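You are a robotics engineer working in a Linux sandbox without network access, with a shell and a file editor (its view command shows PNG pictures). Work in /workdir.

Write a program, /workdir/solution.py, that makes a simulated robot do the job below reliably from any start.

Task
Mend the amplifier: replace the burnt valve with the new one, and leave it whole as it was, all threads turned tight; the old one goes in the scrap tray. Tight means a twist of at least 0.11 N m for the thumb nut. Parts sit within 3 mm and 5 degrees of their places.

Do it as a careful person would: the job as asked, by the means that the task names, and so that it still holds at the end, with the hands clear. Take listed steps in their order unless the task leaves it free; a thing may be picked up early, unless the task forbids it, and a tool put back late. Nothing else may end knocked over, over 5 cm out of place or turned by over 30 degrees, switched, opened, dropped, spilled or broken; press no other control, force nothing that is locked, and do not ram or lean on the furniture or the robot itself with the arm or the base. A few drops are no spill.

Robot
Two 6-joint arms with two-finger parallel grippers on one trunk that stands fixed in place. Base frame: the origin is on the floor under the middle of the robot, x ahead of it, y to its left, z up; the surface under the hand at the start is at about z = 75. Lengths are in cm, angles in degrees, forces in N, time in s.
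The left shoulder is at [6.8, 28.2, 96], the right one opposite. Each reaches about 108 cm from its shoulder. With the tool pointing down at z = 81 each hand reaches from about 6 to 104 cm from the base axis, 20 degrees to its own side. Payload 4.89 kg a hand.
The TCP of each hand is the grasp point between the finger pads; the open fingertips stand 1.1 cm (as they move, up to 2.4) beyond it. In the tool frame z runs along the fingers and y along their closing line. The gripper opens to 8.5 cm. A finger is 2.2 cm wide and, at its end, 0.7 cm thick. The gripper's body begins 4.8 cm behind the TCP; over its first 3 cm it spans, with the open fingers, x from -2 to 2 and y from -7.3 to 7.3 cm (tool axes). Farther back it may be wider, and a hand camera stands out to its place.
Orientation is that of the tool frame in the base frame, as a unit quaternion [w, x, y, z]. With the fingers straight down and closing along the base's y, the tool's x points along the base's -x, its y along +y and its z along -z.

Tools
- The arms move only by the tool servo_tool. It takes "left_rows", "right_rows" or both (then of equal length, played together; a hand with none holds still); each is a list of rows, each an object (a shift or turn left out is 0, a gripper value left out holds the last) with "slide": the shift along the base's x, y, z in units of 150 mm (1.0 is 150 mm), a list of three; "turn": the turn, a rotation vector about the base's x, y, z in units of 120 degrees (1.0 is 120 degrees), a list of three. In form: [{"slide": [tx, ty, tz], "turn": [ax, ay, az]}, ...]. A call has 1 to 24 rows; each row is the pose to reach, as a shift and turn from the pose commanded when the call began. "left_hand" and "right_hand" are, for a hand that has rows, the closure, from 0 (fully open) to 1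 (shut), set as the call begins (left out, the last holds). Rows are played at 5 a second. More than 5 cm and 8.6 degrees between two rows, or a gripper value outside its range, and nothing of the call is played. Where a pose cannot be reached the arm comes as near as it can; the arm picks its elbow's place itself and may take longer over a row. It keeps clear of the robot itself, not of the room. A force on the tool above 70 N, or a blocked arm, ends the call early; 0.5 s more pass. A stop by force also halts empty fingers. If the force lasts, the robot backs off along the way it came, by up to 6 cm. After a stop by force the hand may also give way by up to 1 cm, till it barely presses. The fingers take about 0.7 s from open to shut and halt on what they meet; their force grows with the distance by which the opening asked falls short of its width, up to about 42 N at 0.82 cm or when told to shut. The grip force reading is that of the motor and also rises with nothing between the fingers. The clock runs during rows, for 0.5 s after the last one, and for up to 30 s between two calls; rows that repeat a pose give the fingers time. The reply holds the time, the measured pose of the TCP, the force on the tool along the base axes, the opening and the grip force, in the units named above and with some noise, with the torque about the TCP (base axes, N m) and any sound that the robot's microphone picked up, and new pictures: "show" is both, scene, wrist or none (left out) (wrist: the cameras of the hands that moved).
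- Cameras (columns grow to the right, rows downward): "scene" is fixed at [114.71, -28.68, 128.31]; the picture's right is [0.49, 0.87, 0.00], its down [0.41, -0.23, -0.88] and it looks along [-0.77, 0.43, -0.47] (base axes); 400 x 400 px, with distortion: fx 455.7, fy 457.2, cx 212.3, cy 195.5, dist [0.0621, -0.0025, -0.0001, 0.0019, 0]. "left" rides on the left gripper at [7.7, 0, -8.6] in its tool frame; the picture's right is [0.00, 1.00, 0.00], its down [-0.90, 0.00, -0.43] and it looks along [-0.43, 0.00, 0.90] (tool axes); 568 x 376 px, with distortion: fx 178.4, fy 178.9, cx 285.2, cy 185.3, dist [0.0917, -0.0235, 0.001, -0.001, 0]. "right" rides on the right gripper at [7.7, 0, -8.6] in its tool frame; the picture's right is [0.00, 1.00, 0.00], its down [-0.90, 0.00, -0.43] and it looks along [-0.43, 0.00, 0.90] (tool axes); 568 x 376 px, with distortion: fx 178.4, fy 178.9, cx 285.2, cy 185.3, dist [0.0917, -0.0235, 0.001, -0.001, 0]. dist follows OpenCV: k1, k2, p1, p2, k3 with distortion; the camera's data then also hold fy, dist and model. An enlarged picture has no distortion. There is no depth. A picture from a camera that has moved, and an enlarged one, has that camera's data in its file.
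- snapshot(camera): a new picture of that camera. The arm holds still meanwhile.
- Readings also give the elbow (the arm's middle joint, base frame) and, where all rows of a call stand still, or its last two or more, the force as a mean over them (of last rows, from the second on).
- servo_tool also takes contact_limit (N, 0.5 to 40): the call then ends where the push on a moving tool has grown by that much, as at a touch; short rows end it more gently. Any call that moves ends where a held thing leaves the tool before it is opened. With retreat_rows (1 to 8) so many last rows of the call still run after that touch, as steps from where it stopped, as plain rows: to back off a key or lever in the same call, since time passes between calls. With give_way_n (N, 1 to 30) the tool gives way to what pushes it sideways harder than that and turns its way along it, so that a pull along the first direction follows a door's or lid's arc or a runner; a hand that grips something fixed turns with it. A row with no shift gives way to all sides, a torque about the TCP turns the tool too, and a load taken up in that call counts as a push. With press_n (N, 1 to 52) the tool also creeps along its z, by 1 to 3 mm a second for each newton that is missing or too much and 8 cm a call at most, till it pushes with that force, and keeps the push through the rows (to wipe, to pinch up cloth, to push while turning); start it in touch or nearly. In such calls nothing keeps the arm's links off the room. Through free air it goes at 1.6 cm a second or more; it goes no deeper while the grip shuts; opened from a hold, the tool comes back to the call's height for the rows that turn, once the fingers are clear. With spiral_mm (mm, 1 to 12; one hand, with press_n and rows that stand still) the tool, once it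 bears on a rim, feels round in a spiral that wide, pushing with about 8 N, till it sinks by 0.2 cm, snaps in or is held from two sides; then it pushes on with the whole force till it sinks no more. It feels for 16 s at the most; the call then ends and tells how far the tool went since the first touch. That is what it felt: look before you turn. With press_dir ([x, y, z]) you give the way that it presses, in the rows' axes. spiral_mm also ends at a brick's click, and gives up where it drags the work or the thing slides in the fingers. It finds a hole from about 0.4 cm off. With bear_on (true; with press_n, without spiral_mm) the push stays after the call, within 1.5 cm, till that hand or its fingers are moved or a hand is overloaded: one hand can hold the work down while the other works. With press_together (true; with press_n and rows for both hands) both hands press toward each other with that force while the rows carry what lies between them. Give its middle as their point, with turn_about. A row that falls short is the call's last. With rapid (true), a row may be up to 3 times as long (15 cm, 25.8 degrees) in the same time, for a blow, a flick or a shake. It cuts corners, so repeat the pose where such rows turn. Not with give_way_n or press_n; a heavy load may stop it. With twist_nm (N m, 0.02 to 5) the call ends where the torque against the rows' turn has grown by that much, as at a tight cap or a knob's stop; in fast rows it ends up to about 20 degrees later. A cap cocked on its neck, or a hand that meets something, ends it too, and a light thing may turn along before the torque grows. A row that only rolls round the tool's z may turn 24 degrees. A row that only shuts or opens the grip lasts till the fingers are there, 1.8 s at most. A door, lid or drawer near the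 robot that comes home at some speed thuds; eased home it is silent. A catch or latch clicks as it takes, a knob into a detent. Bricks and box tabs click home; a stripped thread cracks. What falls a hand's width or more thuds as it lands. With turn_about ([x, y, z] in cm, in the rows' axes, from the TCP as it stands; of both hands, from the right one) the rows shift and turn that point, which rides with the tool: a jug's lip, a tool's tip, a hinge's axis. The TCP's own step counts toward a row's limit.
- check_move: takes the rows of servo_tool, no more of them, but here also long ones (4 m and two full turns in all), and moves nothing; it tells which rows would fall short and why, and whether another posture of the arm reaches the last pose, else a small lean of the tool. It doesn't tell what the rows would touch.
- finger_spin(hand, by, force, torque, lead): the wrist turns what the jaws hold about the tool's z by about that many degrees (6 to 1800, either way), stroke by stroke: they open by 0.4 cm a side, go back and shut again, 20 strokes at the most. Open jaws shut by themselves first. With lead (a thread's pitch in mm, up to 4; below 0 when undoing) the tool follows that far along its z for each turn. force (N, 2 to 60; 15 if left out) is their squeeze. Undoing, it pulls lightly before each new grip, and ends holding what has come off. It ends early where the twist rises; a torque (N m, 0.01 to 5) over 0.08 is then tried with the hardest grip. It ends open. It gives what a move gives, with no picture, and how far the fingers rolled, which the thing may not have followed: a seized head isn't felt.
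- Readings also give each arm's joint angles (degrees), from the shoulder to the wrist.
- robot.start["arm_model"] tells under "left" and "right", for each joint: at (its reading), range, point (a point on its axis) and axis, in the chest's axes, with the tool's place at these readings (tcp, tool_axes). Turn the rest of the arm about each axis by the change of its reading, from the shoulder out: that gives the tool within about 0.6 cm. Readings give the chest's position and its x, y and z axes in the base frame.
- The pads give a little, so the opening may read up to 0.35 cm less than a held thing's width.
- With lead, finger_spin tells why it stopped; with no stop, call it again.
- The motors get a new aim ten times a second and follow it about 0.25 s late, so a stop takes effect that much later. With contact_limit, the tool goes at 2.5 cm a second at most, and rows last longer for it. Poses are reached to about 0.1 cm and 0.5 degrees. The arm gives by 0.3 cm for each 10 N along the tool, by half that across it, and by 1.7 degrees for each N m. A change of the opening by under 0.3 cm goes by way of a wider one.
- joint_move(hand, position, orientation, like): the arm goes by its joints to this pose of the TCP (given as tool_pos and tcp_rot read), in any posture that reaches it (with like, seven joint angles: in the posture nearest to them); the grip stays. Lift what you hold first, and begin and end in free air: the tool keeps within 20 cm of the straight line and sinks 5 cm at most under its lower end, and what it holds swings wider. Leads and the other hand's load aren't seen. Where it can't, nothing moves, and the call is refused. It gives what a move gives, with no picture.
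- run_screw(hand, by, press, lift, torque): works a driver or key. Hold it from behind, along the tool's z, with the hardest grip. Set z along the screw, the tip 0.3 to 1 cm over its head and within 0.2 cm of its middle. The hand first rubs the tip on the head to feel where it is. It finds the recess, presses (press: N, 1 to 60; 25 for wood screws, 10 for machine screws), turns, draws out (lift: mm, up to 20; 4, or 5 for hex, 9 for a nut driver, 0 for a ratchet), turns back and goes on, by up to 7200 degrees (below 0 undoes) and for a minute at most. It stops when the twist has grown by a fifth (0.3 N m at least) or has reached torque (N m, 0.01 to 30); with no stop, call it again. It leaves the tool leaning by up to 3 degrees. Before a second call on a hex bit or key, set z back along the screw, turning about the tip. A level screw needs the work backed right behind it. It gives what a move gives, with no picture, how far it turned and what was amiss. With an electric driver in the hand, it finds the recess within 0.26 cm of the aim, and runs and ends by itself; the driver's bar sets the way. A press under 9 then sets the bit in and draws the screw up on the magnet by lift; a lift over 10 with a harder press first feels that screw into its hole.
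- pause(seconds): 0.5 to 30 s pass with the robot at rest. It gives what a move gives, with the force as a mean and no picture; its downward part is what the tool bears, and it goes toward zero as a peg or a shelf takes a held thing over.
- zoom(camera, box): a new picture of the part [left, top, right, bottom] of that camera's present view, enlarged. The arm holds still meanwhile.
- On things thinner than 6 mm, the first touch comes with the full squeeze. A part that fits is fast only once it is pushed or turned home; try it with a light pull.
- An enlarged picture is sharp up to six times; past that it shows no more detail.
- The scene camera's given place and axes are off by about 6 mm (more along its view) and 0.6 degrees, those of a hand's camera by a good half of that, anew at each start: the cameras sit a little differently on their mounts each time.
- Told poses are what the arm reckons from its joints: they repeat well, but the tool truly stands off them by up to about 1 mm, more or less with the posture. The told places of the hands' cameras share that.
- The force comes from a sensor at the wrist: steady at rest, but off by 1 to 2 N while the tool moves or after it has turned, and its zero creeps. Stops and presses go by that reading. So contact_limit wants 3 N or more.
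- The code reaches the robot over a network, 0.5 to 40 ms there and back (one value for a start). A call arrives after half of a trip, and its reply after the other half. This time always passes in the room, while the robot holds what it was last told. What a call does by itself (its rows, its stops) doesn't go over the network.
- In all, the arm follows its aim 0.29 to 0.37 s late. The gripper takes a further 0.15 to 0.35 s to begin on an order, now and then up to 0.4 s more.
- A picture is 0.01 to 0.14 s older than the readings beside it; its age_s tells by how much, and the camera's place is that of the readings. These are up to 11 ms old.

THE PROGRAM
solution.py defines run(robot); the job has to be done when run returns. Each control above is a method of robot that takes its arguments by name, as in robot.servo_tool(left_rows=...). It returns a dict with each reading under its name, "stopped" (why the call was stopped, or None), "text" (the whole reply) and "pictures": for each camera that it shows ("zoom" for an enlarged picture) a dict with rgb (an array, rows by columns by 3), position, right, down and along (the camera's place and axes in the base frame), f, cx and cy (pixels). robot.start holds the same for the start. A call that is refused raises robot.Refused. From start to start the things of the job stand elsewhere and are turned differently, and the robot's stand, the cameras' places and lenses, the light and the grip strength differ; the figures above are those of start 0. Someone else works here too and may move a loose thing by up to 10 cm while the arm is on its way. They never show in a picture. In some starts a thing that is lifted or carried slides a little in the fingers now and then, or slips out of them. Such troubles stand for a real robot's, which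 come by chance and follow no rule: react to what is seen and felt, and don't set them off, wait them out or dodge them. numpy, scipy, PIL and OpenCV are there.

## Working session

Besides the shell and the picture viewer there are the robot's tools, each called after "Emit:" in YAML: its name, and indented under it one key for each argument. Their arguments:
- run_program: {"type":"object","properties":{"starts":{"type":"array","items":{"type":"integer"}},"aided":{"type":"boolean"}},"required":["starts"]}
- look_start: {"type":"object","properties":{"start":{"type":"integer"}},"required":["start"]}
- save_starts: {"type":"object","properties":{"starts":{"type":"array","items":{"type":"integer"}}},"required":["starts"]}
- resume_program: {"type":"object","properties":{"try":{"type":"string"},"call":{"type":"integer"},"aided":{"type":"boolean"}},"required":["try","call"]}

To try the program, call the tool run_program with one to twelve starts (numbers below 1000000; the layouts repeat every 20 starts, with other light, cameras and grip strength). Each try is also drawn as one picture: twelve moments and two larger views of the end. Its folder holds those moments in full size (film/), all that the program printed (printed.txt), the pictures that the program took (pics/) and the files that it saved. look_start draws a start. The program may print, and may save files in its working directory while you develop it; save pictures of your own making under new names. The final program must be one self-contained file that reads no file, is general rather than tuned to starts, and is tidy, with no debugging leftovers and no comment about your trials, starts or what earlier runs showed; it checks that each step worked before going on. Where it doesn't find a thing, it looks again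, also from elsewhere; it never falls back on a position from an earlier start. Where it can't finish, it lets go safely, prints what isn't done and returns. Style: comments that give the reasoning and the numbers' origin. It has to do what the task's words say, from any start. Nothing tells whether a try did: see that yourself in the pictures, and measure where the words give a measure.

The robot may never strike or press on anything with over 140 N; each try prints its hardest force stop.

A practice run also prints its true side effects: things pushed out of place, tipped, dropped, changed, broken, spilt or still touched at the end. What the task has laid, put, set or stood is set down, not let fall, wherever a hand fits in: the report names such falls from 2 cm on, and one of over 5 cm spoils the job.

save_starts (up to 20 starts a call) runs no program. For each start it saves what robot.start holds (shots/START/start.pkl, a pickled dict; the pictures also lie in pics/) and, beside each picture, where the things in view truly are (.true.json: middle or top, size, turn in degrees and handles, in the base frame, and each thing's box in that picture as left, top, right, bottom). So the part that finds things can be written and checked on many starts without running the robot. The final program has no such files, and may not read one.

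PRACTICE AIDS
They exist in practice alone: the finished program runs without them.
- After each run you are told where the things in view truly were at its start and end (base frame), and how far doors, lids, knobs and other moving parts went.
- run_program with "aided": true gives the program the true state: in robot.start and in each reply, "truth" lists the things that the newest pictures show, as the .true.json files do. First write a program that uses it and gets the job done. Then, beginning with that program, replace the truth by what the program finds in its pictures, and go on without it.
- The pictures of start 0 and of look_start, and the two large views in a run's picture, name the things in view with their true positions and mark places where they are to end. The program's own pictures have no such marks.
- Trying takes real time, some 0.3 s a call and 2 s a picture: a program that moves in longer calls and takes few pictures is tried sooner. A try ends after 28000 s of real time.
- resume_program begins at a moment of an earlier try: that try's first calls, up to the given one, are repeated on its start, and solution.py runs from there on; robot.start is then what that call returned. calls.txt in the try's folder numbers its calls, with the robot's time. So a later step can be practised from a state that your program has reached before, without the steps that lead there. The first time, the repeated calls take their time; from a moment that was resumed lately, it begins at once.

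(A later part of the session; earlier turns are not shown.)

```bash
cd /workdir && cat src/a_geom.py src/b_shapes.py src/c_things.py
```

```text
"""Mends the amplifier: thumb nuts, guard and screening can come off, the burnt valve is laid in the scrap
tray, the new one is plugged in, and everything goes back on.

One arm does it all and sees with its hand camera. Each thing is found by laying the edges of a model of it
on those of enlarged pictures. It is looked at again just before it is gripped, since it may have been moved,
and again in the fingers, since it may have slid. Every move near a thing ends at a light touch. A step that
goes wrong raises a Setback and is begun anew from what is then seen.

Lengths are in cm, angles in degrees and forces in N, in the base frame unless said otherwise.
"""
import contextlib
import itertools
import math

import cv2
import numpy as np
from scipy.ndimage import maximum_filter
from scipy.optimize import least_squares
from scipy.spatial import cKDTree
from scipy.spatial.transform import Rotation


# ---------------------------------------------------------------- geometry

X, Y, Z = np.eye(3)


def unit(v):
    return v / np.maximum(np.linalg.norm(v, axis=-1, keepdims=True), 1e-9)


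def wrap(degrees):
    return (degrees + 180) % 360 - 180


def turn(degrees):
    """Rotation matrix of a rotation vector in degrees."""
    return Rotation.from_rotvec(np.array(degrees, float), degrees=True).as_matrix()


def angle(a, b):
    return math.degrees(math.acos(np.clip(unit(a) @ unit(b), -1, 1)))


def heading(v):
    return math.degrees(math.atan2(v[1], v[0]))


def level(v, z=0.0):
    return np.array([v[0], v[1], z])


def ring(radius, count):
    return [turn(360 * k / count * Z) @ (radius * X) for k in range(count)]


def span(a, b):
    """Horizontal distance."""
    return math.hypot(a[0] - b[0], a[1] - b[1])


class Pose:
    def __init__(self, t=(0, 0, 0), R=np.eye(3)):
        self.t, self.R = np.array(t, float), R

    def __call__(self, points):
        return np.asarray(points, float) @ self.R.T + self.t

    def __matmul__(self, other):
        return Pose(self(other.t), self.R @ other.R)

    def __add__(self, shift):
        return Pose(self.t + shift, self.R)

    def __sub__(self, shift):
        return Pose(self.t - shift, self.R)

    def at_height(self, z):
        return Pose(level(self.t, z), self.R)

    def inverse(self):
        return Pose(-self.R.T @ self.t, self.R.T)

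    def nudged(self, q):
        """Shifted by q[:3] and turned about its own origin by q[3:], in the outer axes."""
        return Pose(self.t + q[:3], turn(q[3:]) @ self.R)

    def way_to(self, other):
        return np.r_[other.t - self.t, Rotation.from_matrix(other.R @ self.R.T).as_rotvec(degrees=True)]

    @property
    def yaw(self):
        return heading(self.R[:, 0])

    @property
    def tilt(self):
        return angle(self.R[:, 2], Z)


def fallen(pose):
    """Neither upright nor on its head."""
    return 10 < pose.tilt < 170


# ---------------------------------------------------------------- shapes

class Shape:
    """Points on the edges of a faceted body: place, direction, the normals of the two faces
    that meet there, and whether the edge shows even when both faces do (a crease)."""

    def __init__(self, *pieces):
        rows = np.vstack(pieces)
        self.place, self.run, self.face_a, self.face_b = np.split(rows[:, :12], 4, axis=1)
        self.crease = rows[:, 12] > 0

    def contour(self, eye):
        """The points that show as edges from eye, and the normals of their planes of sight."""
        sight = eye - self.place
        a, b = (sight * self.face_a).sum(1) > 0, (sight * self.face_b).sum(1) > 0
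        shows = (a != b) | (self.crease & a & b)
        normal = unit(np.cross(self.run[shows], sight[shows]))
        return self.place[shows], normal


def edge(start, end, face_a, face_b, gap, crease=False):
    start, end = np.array(start, float), np.array(end, float)
    n = max(1, round(np.linalg.norm(end - start) / gap))
    places = start + np.outer((np.arange(n) + 0.5) / n, end - start)
    return np.c_[places, np.tile(np.r_[unit(end - start), face_a, face_b, crease], (n, 1))]


def rim(half_x, half_y, z, face, gap, at=(0, 0), hollow=False):
    """The four edges round a level rectangular face, or round a hole in it."""
    centre, rows = np.r_[at, z], []
    for out, along in ((half_x * X, half_y * Y), (half_y * Y, half_x * X)):
        for side in (out, -out):
            wall = unit(-side if hollow else side)
            rows.append(edge(centre + side - along, centre + side + along, face, wall, gap, crease=hollow))
    return np.vstack(rows)


def lathe(profile, creases=(), gap=0.2, facets=40):
    """A turned body. The profile lists (radius, height) with the material on its left."""
    profile = np.array(profile, float)
    slope = unit(np.diff(profile, axis=0))
    normal = np.c_[slope[:, 1], -slope[:, 0]]
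    half = math.pi / facets

    def place(rz, a):
        return np.array([rz[0] * math.cos(a), rz[0] * math.sin(a), rz[1]])

    rows = []
    for k, a in enumerate(np.arange(facets) * 2 * half):
        for i in range(1, len(profile) - 1):
            if k % max(1, round(gap / (2 * half * profile[i, 0]))) == 0:
                rows.append(np.r_[place(profile[i], a), place((1, 0), a + math.pi / 2),
                                  place(normal[i - 1], a), place(normal[i], a), i in creases])
        for i in np.flatnonzero(abs(normal[:, 0]) > 0.3):
            rows.append(edge(place(profile[i], a), place(profile[i + 1], a),
                             place(normal[i], a - half), place(normal[i], a + half), gap))
    return np.vstack(rows)


def shifted(rows, by):
    return rows + np.r_[by, np.zeros(10)]


def block(low, high, gap):
    (x0, y0, z0), (x1, y1, z1) = low, high
    at, half = ((x0 + x1) / 2, (y0 + y1) / 2), ((x1 - x0) / 2, (y1 - y0) / 2)
    uprights = [edge((x, y, z0), (x, y, z1), a * X, b * Y, gap)
                for x, a in ((x0, -1), (x1, 1)) for y, b in ((y0, -1), (y1, 1))]
    return np.vstack([rim(*half, z0, -Z, gap, at), rim(*half, z1, Z, gap, at), *uprights])


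# ---------------------------------------------------------------- the things of the job
# Sizes were measured by fitting these shapes to enlarged pictures. Each thing's origin is the
# middle of its foot. The amplifier's lies on the bench under the socket, x to the back.

STUD_AT = 8.5 * Y
HOLE = lathe([(0.6, 1.5), (0.32, 1.5), (0.32, 1.2)], creases=[1], gap=0.12)
PLATE = np.vstack([rim(2.2, 10, 1.5, Z, 0.35), shifted(HOLE, STUD_AT), shifted(HOLE, -STUD_AT),
                   *(edge((x, -10, 0), (x, 10, 0), np.sign(x) * X, -Z, 0.35) for x in (-2.2, 2.2)),
                   *(rim(1.4, 0.2, 1.5, Z, 0.6, (0, 1.2 * k), hollow=True) for k in range(-5, 6))])
KNOB = lathe([(0, 0), (1.07, 0), (1.07, 1.48), (0, 1.48)], creases=[2], gap=0.17)
GUARD = Shape(PLATE)
NUT = Shape(KNOB)
GUARD_AND_NUTS = Shape(PLATE, shifted(KNOB, 1.5 * Z + STUD_AT), shifted(KNOB, 1.5 * Z - STUD_AT))
NUT_HOLE = Shape(lathe([(0.33, 0.2), (0.33, 0), (0.6, 0)], creases=[1], gap=0.05))
CAN = Shape(lathe([(0, 0), (1.44, 0), (1.44, 6.8), (1.3, 7.02), (0.51, 7.02), (0.51, 6.8)],
                  creases=[3, 4], gap=0.25))
CAN_HOLE = Shape(lathe([(0.8, 7.02), (0.51, 7.02), (0.51, 6.8)], creases=[1], gap=0.05))
GLASS = lathe([(0, 0.6), (0.85, 0.6), (1.04, 0.78), (1.04, 4.47), (0.92, 4.9), (0.62, 5.2), (0.2, 5.33),
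               (0, 5.33)], creases=[3])
BURNT = Shape(GLASS)
# Clear glass also shows a mica disc and the pins. These face downward, since from above the head hides them.
VALVE = Shape(GLASS, lathe([(0, 1.75), (0.93, 1.75), (0.93, 1.8)]),
              *(edge(0.55 * out, 0.55 * out + 1.7 * Z, out - Z, out - Z, 0.2, crease=True) for out in ring(1, 12)))
STUD_END = [(0.25, 13.68), (0.16, 13.89), (0, 13.89)]
STUD = Shape(lathe([(0.25, 13.1), *STUD_END], gap=0.05))
POST = Shape(lathe([(0.5, 9), (0.5, 12.7), (0.25, 12.7), *STUD_END], creases=[1], gap=0.1))
TRAY = Shape(rim(5.5, 4.25, 2.8, Z, 0.4), rim(5.2, 3.95, 2.8, Z, 0.4, hollow=True), rim(5.4, 4.15, 0, -Z, 0.4))
# Chassis and transformers, then power valves, posts and socket, as (lowest corner, highest corner).
CHASSIS = [((-3.23, -9.97, 0.2), (9.26, 9.97, 4.15)), ((4.96, 1.37, 4.15), (8.71, 7.64, 8.3)),
           ((4.96, -7.64, 4.15), (8.71, -1.37, 8.3))]
UPRIGHTS = [((-r, y - r, 4.15), (r, y + r, top)) for y, r, top in
            ((4.4, 1.2, 11.8), (-4.4, 1.2, 11.8), (8.5, 0.5, 13.9), (-8.5, 0.5, 13.9), (0, 1.2, 4.8))]
TRAY_BOXES = [((-5.5, -4.25, 0), (5.5, 4.25, 0.4)),
              *(((x, -4.25, 0), (x + 0.3, 4.25, 2.8)) for x in (-5.5, 5.2)),
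              *(((-5.5, y, 0), (5.5, y + 0.3, 2.8)) for y in (-4.25, 3.95))]
AMPLIFIER = Shape(*(block(low, high, 0.4) for low, high in CHASSIS))

BENCH = 75.0   # as the task tells it; the guard's height then gives it exactly
# Tints as lowest hue, highest hue and least saturation. Guard, nuts and tray show hues of about
# 95, 37 and 7 degrees; the mat, at 25, is told from the last two by its saturation of under 0.5.
GREEN, YELLOW, RED = (65, 160, 0.2), (28, 65, 0.5), (-20, 17, 0.55)


class Thing:
    """size: half width, half length and height. sure: the agreement that proves it there.
    hold: the height of the point that is gripped, and how far that point lies beyond the TCP.
    home: where it belongs, in the amplifier's frame. mark: a hole that tells one end from the other."""

    def __init__(self, name, shape, size, sure, tint=None, hold=None, home=None, mark=None, boxes=None):
        self.name, self.shape, self.sure, self.tint, self.hold, self.mark = name, shape, sure, tint, hold, mark
        self.radius, self.half_length, self.height = size
        self.boxes = np.array(boxes or [((-size[0], -size[1], 0), size)], float)
        ticks = [[np.linspace(low, high, math.ceil(high - low) + 1) for low, high in box.T] for box in self.boxes]
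        self.points = np.array([point for box in ticks for point in itertools.product(*box)])
        self.extent = math.hypot(max(size[:2]), self.height / 2)
        self.swing = math.degrees(0.15 / self.extent)    # a turn that moves its ends by 0.15 cm
        self.round = self.radius == self.half_length
        self.home = home and Pose(home)
        self.pose = None
        self.fitted = False      # it sits at its home
        self.lost = False        # pose only tells where it was last

    def middle(self, pose=None):
        return (pose or self.pose)(self.height / 2 * Z)

    def upended(self, pose):
        return pose @ Pose(self.height * Z, turn(180 * Y))

    def gap(self, points):
        """Distance of the points from it."""
        inner = self.pose.inverse()(points)[:, None]
        outside = np.maximum(0, np.maximum(self.boxes[:, 0] - inner, inner - self.boxes[:, 1]))
        return np.linalg.norm(outside, axis=2).min(1)

    def top(self, points):
        """Height of its upper face over the points, 0 beside it."""
        inner = self.pose.inverse()(points)[:, None, :2]
        over = ((inner >= self.boxes[:, 0, :2]) & (inner <= self.boxes[:, 1, :2])).all(2)
        return (over * (self.boxes[:, 1, 2] + self.pose.t[2])).max(1)

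    def depth(self, R):
        """How far its lowest point lies under its middle when it is turned by R."""
        if self.round:
            return self.height / 2 * abs(R[2, 2]) + self.radius * math.hypot(R[2, 0], R[2, 1])
        return abs(R[2]) @ (self.radius, self.half_length, self.height / 2)

    def stances(self, tilts):
        """The ways in which it may rest with these tilts, near enough for a search."""
        if not self.round:
            # It looks the same from either end, and keeps the end that it had.
            yaws = np.arange(-90, 90, min(10, 50 / self.half_length))
            return [turn(((self.pose.yaw if self.pose else 0) + yaw) * Z) for yaw in yaws]
        return [turn(yaw * Z) @ turn(tilt * Y) for tilt in tilts for yaw in range(0, 360 if tilt else 1, 12)]

    def resting(self, R):
        """Its pose when, turned by R, it rests on a level surface with its middle over the origin."""
        return Pose(self.depth(R) * Z - self.height / 2 * R[:, 2], R)
```

```bash
cd /workdir && cat src/d_vision.py src/e_arm.py
```

```text
# ---------------------------------------------------------------- seeing

def camera_pose(picture):
    axes = np.column_stack([picture['right'], picture['down'], picture['along']])
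    return Pose(picture['position'], Rotation.from_matrix(axes).as_matrix())


class View:
    """A picture without distortion, and the camera's pose."""

    def __init__(self, picture, mount=None):
        self.rgb = np.ascontiguousarray(picture['rgb'])
        self.f, self.centre = picture['f'], np.array([picture['cx'], picture['cy']])
        self.told = camera_pose(picture)
        self.camera = self.told @ (mount or Pose())
        self.open = np.ones(self.rgb.shape[:2], np.uint8)
        # In logarithms an edge is as strong in the shade as in the light; the
        # added 25 grey levels keep the grain of dark places from counting.
        self.tone = np.log(self.rgb.astype(np.float32) + 25)
        self.smooth = cv2.GaussianBlur(self.rgb.astype(np.float32) / 100, (0, 0), 0.9)
        self.fields = {}

    def project(self, points, camera=None):
        camera = camera or self.camera
        p = (points - camera.t) @ camera.R
        return self.f * p[..., :2] / np.maximum(p[..., 2:], 0.5) + self.centre

    def scale(self, point):
        """Pixels to the centimetre there."""
        return self.f / max((point - self.camera.t) @ self.camera.R[:, 2], 0.5)

    def hide(self, points):
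        cv2.fillConvexPoly(self.open, cv2.convexHull(np.round(self.project(points)).astype(np.int32)), 0)

    def sample(self, image, uv, how=cv2.INTER_LINEAR):
        uv = np.asarray(uv, np.float32)
        return cv2.remap(image, uv[..., 0], uv[..., 1], how)

    def pick(self, image, points):
        """The image's values at the pixels of these points, 0 outside."""
        column, row = np.round(self.project(points)).astype(int).T
        inside = (column >= 0) & (column < image.shape[1]) & (row >= 0) & (row < image.shape[0])
        return (image[row * inside, column * inside].T * inside).T

    def shows(self, uv):
        """Which of these pixels lie in the picture and are not hidden by the hand."""
        return self.sample(self.open, np.reshape(uv, (-1, 1, 2)), cv2.INTER_NEAREST)[:, 0] > 0

    def contour(self, shape, pose):
        """The shape's edge points (in its own frame), their pixels and their normals in the picture."""
        points, normals = shape.contour(pose.inverse()(self.camera.t))
        return points, self.project(pose(points)), unit((normals @ pose.R.T @ self.camera.R)[:, :2])

    def field(self, blur):
        """Cosine and sine of twice the direction of the edge at each pixel, faded where it is faint.
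        Spreading the directions, and not the picture, keeps thin lines such as a valve's pins."""
        blur = round(max(blur, 1.0))
        if blur not in self.fields:
            if blur == 1:
                soft = cv2.GaussianBlur(self.tone, (0, 0), 1)
                gx, gy = (cv2.Sobel(soft, -1, *order) / 8 for order in ((1, 0), (0, 1)))
                xx, yy, xy = (gx * gx).sum(2), (gy * gy).sum(2), (gx * gy).sum(2)
                field = np.dstack([xx - yy, 2 * xy]) / (xx + yy + FAINT ** 2)[..., None]
            else:
                field = cv2.GaussianBlur(self.field(1), (0, 0), 0.8 * blur)
                field /= np.hypot(np.linalg.norm(field, axis=2, keepdims=True), 0.25)
            self.fields[blur] = field * self.open[..., None]
        return self.fields[blur]

    def agreement(self, shape, pose, shifts=np.zeros((1, 3)), slack=0.0):
        """For each shift of the pose, how well the picture's edges follow the shape's: about
        0 for chance and 1 at best. Edges may be off by slack (cm)."""
        points, _, normals = self.contour(shape, pose)
        twice = np.c_[normals[:, 0] ** 2 - normals[:, 1] ** 2, 2 * normals[:, 0] * normals[:, 1]]
        uv = self.project(pose(points) + shifts[:, None])
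        found = self.sample(self.field(slack * self.scale(pose.t)), uv)
        shown = self.sample(self.open, uv, cv2.INTER_NEAREST).sum(1)
        # A body of which little shows must not win with that little.
        return (found * twice).sum((1, 2)) / np.maximum(shown, 0.6 * len(points))

    def matches(self, shape, pose, reach):
        """For each edge point, the edge of the picture that lies within reach (pixels) across it."""
        points, uv, normals = self.contour(shape, pose)
        steps = np.arange(-reach - 1, reach + 1.01, 0.5)
        line = self.sample(self.smooth, uv[:, None] + steps[:, None] * normals[:, None])
        slope = np.linalg.norm(line[:, 2:] - line[:, :-2], axis=2)
        before, here, after = slope[:, :-2], slope[:, 1:-1], slope[:, 2:]
        steps = steps[2:-2]
        peaks = (here >= before) & (here > after) & (here > FAINT / 2)
        best = (peaks * np.sqrt(here) * (1 - 0.6 * (steps / reach) ** 2)).argmax(1)
        at = np.arange(len(points)), best
        bend = np.minimum(before[at] - 2 * here[at] + after[at], -1e-6)
        offset = steps[best] + np.clip(0.25 * (before[at] - after[at]) / bend, -0.25, 0.25)
        margin = (reach + 1) * normals
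        good = peaks[at] & self.shows(uv + margin) & self.shows(uv - margin)
        weight = here[at] / np.hypot(here[at], FAINT)
        return points[good], (uv + offset[:, None] * normals)[good], (normals * weight[:, None])[good]

    def tinted(self, tint, points):
        """The share of the picture within half a centimetre of each point that has this tint."""
        hue, saturation, _ = cv2.split(cv2.cvtColor(self.smooth, cv2.COLOR_RGB2HSV))
        alike = (wrap(hue) > tint[0]) & (wrap(hue) < tint[1]) & (saturation > tint[2])
        soft = cv2.GaussianBlur(np.float32(alike * self.open), (0, 0), min(0.5 * self.scale(points.mean(0)), 9))
        return self.pick(soft, points)

    def bare(self, tone):
        """Where the picture shows the bench, whose tone is given: its colour, no brighter, no edge."""
        off = cv2.GaussianBlur(self.tone, (0, 0), 1.5) - tone
        light = off.mean(2)
        colour = np.linalg.norm(off - light[..., None], axis=2)
        edges = np.linalg.norm(self.field(1), axis=2)
        alike = (colour < 0.13) & (light < 0.45) & (light > -0.8) & (edges < 0.85) & (self.open > 0)
        return cv2.erode(np.uint8(alike), np.ones((5, 5), np.uint8), borderValue=0)


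FAINT = 0.04   # slope of the tone per pixel: twice that of the grain
PIXEL = 0.7    # how far a matched edge may miss before it counts for less
HELD = 1e-3    # as a spread: this coordinate is not free


def solve(misses, start, spread):
    """Least squares in which wrong matches fade out; spread is the doubt about each unknown."""
    def scaled(q):
        m = misses(q * spread) / PIXEL
        return np.r_[np.sign(m) * np.sqrt(np.log1p(m * m)), q]
    return least_squares(scaled, start / spread, method='lm', x_scale=1.0, max_nfev=200).x * spread


def agreement_of(views, shape, pose, slack=0.0):
    return float(np.mean([view.agreement(shape, pose, slack=slack) for view in views]))


def fit(views, shape, guess, spread, frame=Pose(), reaches=(5, 3, 2)):
    """The pose near guess that lays the shape's edges on those of the pictures, and the agreement.
    Guess, result and spread (3 shifts, 3 turns) are in the given frame."""
    spread, q = np.array(spread, float), np.zeros(6)
    for reach in reaches:
        pairs = [(view, *view.matches(shape, frame @ guess.nudged(q), reach)) for view in views]

        def misses(q):
            pose = frame @ guess.nudged(q)
            return np.concatenate([((view.project(pose(p)) - uv) * n).sum(1) for view, p, uv, n in pairs])
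        q = solve(misses, q, spread)
    pose = guess.nudged(q)
    return pose, agreement_of(views, shape, frame @ pose)


def lattice(radius, step, axes=(X, Y)):
    ticks = np.arange(-round(radius / step), round(radius / step) + 1) * step
    shifts = np.array(list(itertools.product(ticks, repeat=len(axes)))) @ np.array(axes)
    return shifts[np.linalg.norm(shifts, axis=1) <= radius + 1e-6]


def search(views, shape, poses, shifts, step):
    """The best of the given poses, each tried at each of the shifts, which lie step apart."""
    scores = np.array([np.mean([view.agreement(shape, pose, shifts, 0.6 * step) for view in views], axis=0)
                       for pose in poses])
    which, where = np.unravel_index(scores.argmax(), scores.shape)
    return poses[which] + shifts[where]


def turned(thing, pose, axes, most):
    """The pose turned about the thing's middle by up to so many degrees, in small steps."""
    middle = thing.middle(pose)
    return [Pose(middle, turn(way)) @ (pose - middle) for way in lattice(most, thing.swing, axes)]


def fit_mount(views, guard, guess):
    """The camera's error on its mount and the level guard's pose that best explain all the views."""
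    pairs, shape = [], guard.shape
    for view in views:
        # The slots repeat every 1.2 cm; the nuts keep the search from locking on to the wrong ones.
        pose = search([view], GUARD_AND_NUTS, turned(guard, guess, [Z], 4), lattice(3.6, 0.15), 0.15)
        pose, _ = fit([view], shape, pose, (0.3, 0.3, 0.4, 0.5, 0.5, 1), reaches=(7, 5, 3, 2))
        pairs.append((view, *view.matches(shape, pose, 2)))

    def misses(q):
        mount, pose = Pose().nudged(q[:6]), guess.nudged(q[6:])
        return np.concatenate([((view.project(pose(p), view.told @ mount) - uv) * n).sum(1)
                               for view, p, uv, n in pairs])

    # The task gives the mount's error as about 0.35 cm and 0.35 degrees.
    spread = np.array([0.4, 0.4, 0.4, 0.4, 0.4, 0.4, 1, 1, 1, HELD, HELD, 3])
    q = least_squares(lambda q: np.r_[misses(q), q / spread], np.zeros(12)).x
    for _ in range(3):
        q = solve(misses, q, spread)
        mount, pose = Pose().nudged(q[:6]), guess.nudged(q[6:])
        for view in views:
            view.camera = view.told @ mount
        pairs = [(view, *view.matches(shape, pose, 2)) for view in views]
    return mount, pose


def scan(views, thing, places, tilts, step, keep=3):
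    """The likeliest poses of the thing, resting on one of the places with one of the tilts."""
    stances = thing.stances(tilts)
    if thing.tint and len(places):
        middles = places + thing.height / 2 * Z
        places = places[np.max([view.tinted(thing.tint, middles) for view in views], axis=0) > 0.3]
    # The outline changes with the line of sight, so it is worked out anew for each tile of 6 cm.
    tiles = np.round(places[:, 0] / 6) * 1000 + np.round(places[:, 1] / 6)
    found = []
    for tile in np.unique(tiles):
        spots = places[tiles == tile]
        centre = spots.mean(0)
        near = [view for view in views if view.pick(view.open, spots).any()]
        best = (0, None)
        for stance in stances if near else ():
            pose = thing.resting(stance) + centre
            scores = [view.agreement(thing.shape, pose, spots - centre, 0.6 * step) for view in near]
            scores = np.sort(scores, axis=0)[-3:].sum(0) / 3
            if scores.max() > best[0]:
                best = scores.max(), pose + (spots[scores.argmax()] - centre)
        found.append(best)
    return [pose for score, pose in sorted(found, key=lambda pair: -pair[0])[:keep] if score > thing.sure / 3]


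def right_way(views, thing, pose):
    """The pose, or the one upended: the thing's mark has to show where it is due, and only there."""
    def evidence(way):
        mark = way(thing.mark.place.mean(0))
        due = [view for view in views if angle(mark - thing.middle(way), view.camera.t - mark) < 55]
        return sum(view.agreement(thing.mark, way, lattice(0.09, 0.03)).max() - 0.45 for view in due)
    return max((pose, thing.upended(pose)), key=evidence) if thing.mark else pose


def changed(views, earlier, points):
    """Which points lie near one that looks other than before in most of the pictures that show it."""
    votes = np.zeros(len(points))
    for now, then in zip(views, earlier):
        shown = now.pick(now.open, points) * then.pick(then.open, points) > 0
        new, old = (cv2.GaussianBlur(view.tone, (0, 0), 1) for view in (now, then))
        # The exposure adapts, and the hand comes back to its station only within two pixels.
        tone = now.pick(new, points)
        tone -= np.median((tone - then.pick(old, points))[shown], axis=0)
        low, high = (then.pick(bound(old, np.ones((5, 5))), points) for bound in (cv2.erode, cv2.dilate))
        votes += shown * np.where(np.maximum(low - tone, tone - high).max(1) > 3 * FAINT, 1, -1)
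    return cKDTree(points[votes > 0]).query(points)[0] < 1.2


def carve(views, places):
    """The points up to 7 cm over the places that no picture shows to be empty. A point is empty
    if the bare bench is seen through it. What lies beyond the bench's edge counts as taken."""
    points = np.concatenate([places + height * Z for height in (0.3, 1.5, 3, 5, 7)])
    taken = np.ones(len(points), bool)
    tones = np.concatenate([view.pick(view.tone, places)[view.pick(view.open, places) > 0] for view in views])
    for view in views:
        taken &= view.pick(view.bare(np.median(tones, axis=0)), points) == 0
    return points[np.cumprod(taken.reshape(5, -1), axis=0).ravel() > 0]


# ---------------------------------------------------------------- an arm

class Setback(Exception):
    """Something went wrong that another try may put right."""


def hand_at(place, yaw=0.0, lean=0.0):
    """A hand that points down. At yaw 0 its camera is on the robot's side; lean lifts the camera."""
    return Pose(place, turn(yaw * Z) @ turn(lean * Y) @ np.diag([-1.0, 1.0, -1.0]))


def fingertip(opening):
    """How far the fingertips stand beyond the TCP: from 1.1 when open to 2.4 when nearly shut."""
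    return 2.4 - 1.3 * ((opening - 1) / 7.5) ** 2


def hand_parts(opening):
    """Pads, knuckles, links, body and camera, each as the corners of its far and its near face."""
    tip, pad = fingertip(opening), opening / 2

    def face(half_x, y0, y1, z, x=0.0):
        return [(x - half_x, y0, z), (x + half_x, y0, z), (x + half_x, y1, z), (x - half_x, y1, z)]

    finger = np.array([[face(1.1, pad, pad + 0.75, tip), face(1.1, pad, pad + 0.75, tip - 3.8)],
                       [face(0.9, pad + 0.5, pad + 1.2, tip - 2.2), face(1.6, pad, pad + 2.7, tip - 4.2)],
                       [face(1.9, pad, pad + 2.7, tip - 4.3), face(1.9, 1.0, 6.3 + opening / 8, -7.2)]])
    body = [face(5.4, -4.5, 4.5, -8), face(5.4, -4.5, 4.5, -26)]
    camera = [face(3.3, -3, 3, -7.2, 7.0), face(3.3, -3, 3, -12, 7.0)]
    return np.concatenate([finger, finger * (1, -1, 1), [body, camera]])


def hand_skin(opening):
    """Points on the sides and far faces of those parts, hardly farther apart than a post is wide."""
    def between(a, b):
        return np.linspace(a, b, max(4, math.ceil(np.linalg.norm(b - a, axis=1).max() / 1.2) + 1))
    loops = [loop for far, near in hand_parts(opening) for loop in (*between(far, near), *between(far, far.mean(0)))]
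    points = np.concatenate([between(loop, np.roll(loop, 1, axis=0)).reshape(-1, 3) for loop in loops])
    return points[np.unique(np.round(points / 0.5), axis=0, return_index=True)[1]]


class Arm:
    def __init__(self, robot, side):
        self.robot, self.side = robot, side
        self.sign = 1 if side == 'left' else -1
        self.shoulder = np.add(robot.start['chest position'], robot.start['arm_model'][side]['point'][0])
        self.lens = robot.start['pictures'][side]
        self.heard = ''
        self.read(robot.start)
        self.aim = self.pose     # the pose that was last commanded
        self.camera = self.pose.inverse() @ camera_pose(self.lens)
        self.mount = None        # the true camera in the frame of the told one, once measured
        self.load = None         # the thing in the fingers
        self.held = None         # its pose in the tool frame

    def read(self, reply):
        w, x, y, z = reply[f'{self.side}_tcp_rot']
        self.pose = Pose(reply[f'{self.side}_tool_pos'], Rotation.from_quat([x, y, z, w]).as_matrix())
        self.opening, self.twist = reply[f'{self.side}_width'], reply[f'{self.side}_ft_torque'][2]
        self.stopped = reply['stopped'] or ''
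        self.fell_short = 'out of reach' in reply['text']
        self.heard += reply['text'].partition('heard:')[2]

    def posture(self, pose):
        """The reach that the arm has to spare at this pose, and the angle of its last joint.
        By the arm's model the wrist lies 24.2 behind the TCP and 13.3 beside the arm's plane,
        on a link of 10 from the forearm's end, which reaches 81.7 from the shoulder."""
        along = pose.R[:, 2]
        wrist = pose.t - 24.2 * along - self.shoulder
        plane = heading(wrist) + self.sign * math.degrees(math.asin(13.3 / math.hypot(*wrist[:2])))
        normal = turn(plane * Z) @ Y
        link = unit(np.cross(along, normal))
        spare = 81.7 - np.linalg.norm(wrist + self.sign * 13.3 * normal - 10 * link)
        return spare, math.degrees(math.atan2(-pose.R[:, 1] @ link, -pose.R[:, 0] @ link))

    def reaches(self, pose):
        spare, wrist = self.posture(pose)
        # With 61 to spare the forearm meets the upper arm; the last joint ends at 175.
        return 0.2 < spare < 57 and abs(wrist) < 168

    def within_reach(self, pose):
        """The pose drawn in toward the shoulder as far as need be, for a look from nearby."""
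        while self.posture(pose)[0] < 0.5:
            pose = pose + 0.5 * unit(level(self.shoulder - pose.t))
        return pose

    def play(self, rows, opening=None, **options):
        """Rows are shifts and turns from the aim."""
        options[f'{self.side}_rows'] = [{'slide': (row[:3] / 15).tolist(), 'turn': (row[3:] / 120).tolist()}
                                        for row in rows]
        if opening is not None:
            options[f'{self.side}_hand'] = 1 - opening / 8.5
        self.read(self.robot.servo_tool(**options))
        strays = self.stopped or self.fell_short or 'turn_about' in options or 'press_n' in options
        self.aim = self.pose if strays else self.aim.nudged(rows[-1])
        # The pads give by 0.35 at most, so a smaller opening means that the fingers are empty.
        if self.load and self.opening < 2 * self.load.radius - 0.5:
            thing = self.let_go()
            thing.lost = True
            raise Setback(f'the {thing.name} slipped out of the fingers')
        if self.stopped and 'asked' not in self.stopped and 'press_n' not in options:
            raise Setback(f'a move was stopped: {self.stopped}')

    def let_go(self):
        thing, self.load = self.load, None
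        thing.pose = self.pose @ self.held
        return thing

    def jaws(self, opening):
        self.play([np.zeros(6)], opening)

    def move(self, goal, opening=None, within=0.2):
        """Through free air. The joints stick and may leave the hand 0.1 off; where that matters,
        what is missing is added. Easing makes the middle rows 1.5 times as long as the mean."""
        for _ in range(4):
            way = self.aim.way_to(goal)
            count = math.ceil(max(np.linalg.norm(way[:3]) / 2.5, np.linalg.norm(way[3:]) / 5.5, 1))
            calls = math.ceil(count / 22)
            for _ in range(calls):
                self.play(np.outer(eased(math.ceil(count / calls)), way / calls), opening)
            if np.linalg.norm(self.pose.t - goal.t) < within:
                return
            self.aim = self.pose

    def roll(self, degrees, sink=0.0, pace=15.5, **options):
        """About the tool's own axis, counterclockwise seen from above; such rows may turn 24 degrees."""
        way = np.r_[-sink * Z, -degrees * self.aim.R[:, 2]]
        self.play(np.outer(eased(max(1, math.ceil(abs(degrees) / pace))), way), **options)

    def roll_for(self, goal):
        """The roll about the tool's axis that turns the hand as the goal has it. It goes the way round
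        that does not take the last joint through its end stop."""
        _, _, z, w = Rotation.from_matrix(goal.R.T @ self.aim.R).as_quat()
        change = self.posture(goal)[1] - self.posture(self.pose)[1]
        return change + wrap(2 * math.degrees(math.atan2(z, w)) - change)

    def swing_to(self, goal, opening=None):
        roll = self.roll_for(goal)
        if abs(roll) > 40:
            self.roll(roll)
        self.move(goal, opening)

    def press(self, force):
        """Pushes along the tool; should it bear on a rim, it feels round for the hole."""
        self.play(np.zeros((2, 6)), press_n=force, spiral_mm=4)

    def wipe(self, way, force):
        self.play(np.outer(eased(12), np.r_[way, 0, 0, 0]), press_n=force)

    def spin(self, **orders):
        self.read(self.robot.finger_spin(hand=self.side, **orders))
        self.aim = self.pose

    def feel(self, goal, force=4, pace=0.5):
        """Toward the goal until the push has grown by force. Tells whether it was stopped on the way."""
        start, way = self.aim, self.aim.way_to(goal)
        length = max(np.linalg.norm(way[:3]), 0.01)
        count = math.ceil(max(length / pace, np.linalg.norm(way[3:]) / 2))
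        for left in range(count, 0, -24):
            self.play(np.outer(np.arange(1, min(left, 24) + 1) / count, way), contact_limit=force)
            if self.stopped:
                self.aim = start.nudged(way * np.clip((self.pose.t - start.t) @ way[:3] / length ** 2, 0, 1))
                return True
        return bool(np.linalg.norm(self.aim.t - goal.t) > 0.5)

    def look(self, point, radius, past_load=True):
        """An enlarged picture of what lies within radius of the point, with the hand masked out."""
        lens, (rows, columns) = self.lens, self.lens['rgb'].shape[:2]
        seen = (self.pose @ self.camera).inverse()(point)
        depth = max(seen[2], 1.0)
        slope = seen[:2] / depth
        pixel = lens['f'] * slope * (1 + lens['dist'][0] * min(slope @ slope, 1)) + (lens['cx'], lens['cy'])
        size = np.array([columns, rows])
        half = size / 2 * np.clip(2 * lens['f'] * radius / depth / rows, 1 / 6, 1)
        pixel = np.clip(pixel, half, size - half)
        reply = self.robot.zoom(camera=self.side, box=np.r_[pixel - half, pixel + half].astype(int).tolist())
        view = View(reply['pictures']['zoom'], self.mount)
        self.pose = view.told @ self.camera.inverse()
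        for part in hand_parts(self.opening)[:-2]:
            view.hide(self.pose(part.reshape(-1, 3)))
        if self.load and past_load:
            view.hide((self.pose @ self.held)(self.load.points))
        return view


def eased(count):
    """Shares of a way that begin and end slowly; the last is repeated twice so that the arm has settled."""
    share = np.minimum(np.arange(1, count + 3) / count, 1)
    return share * share * (3 - 2 * share)
```

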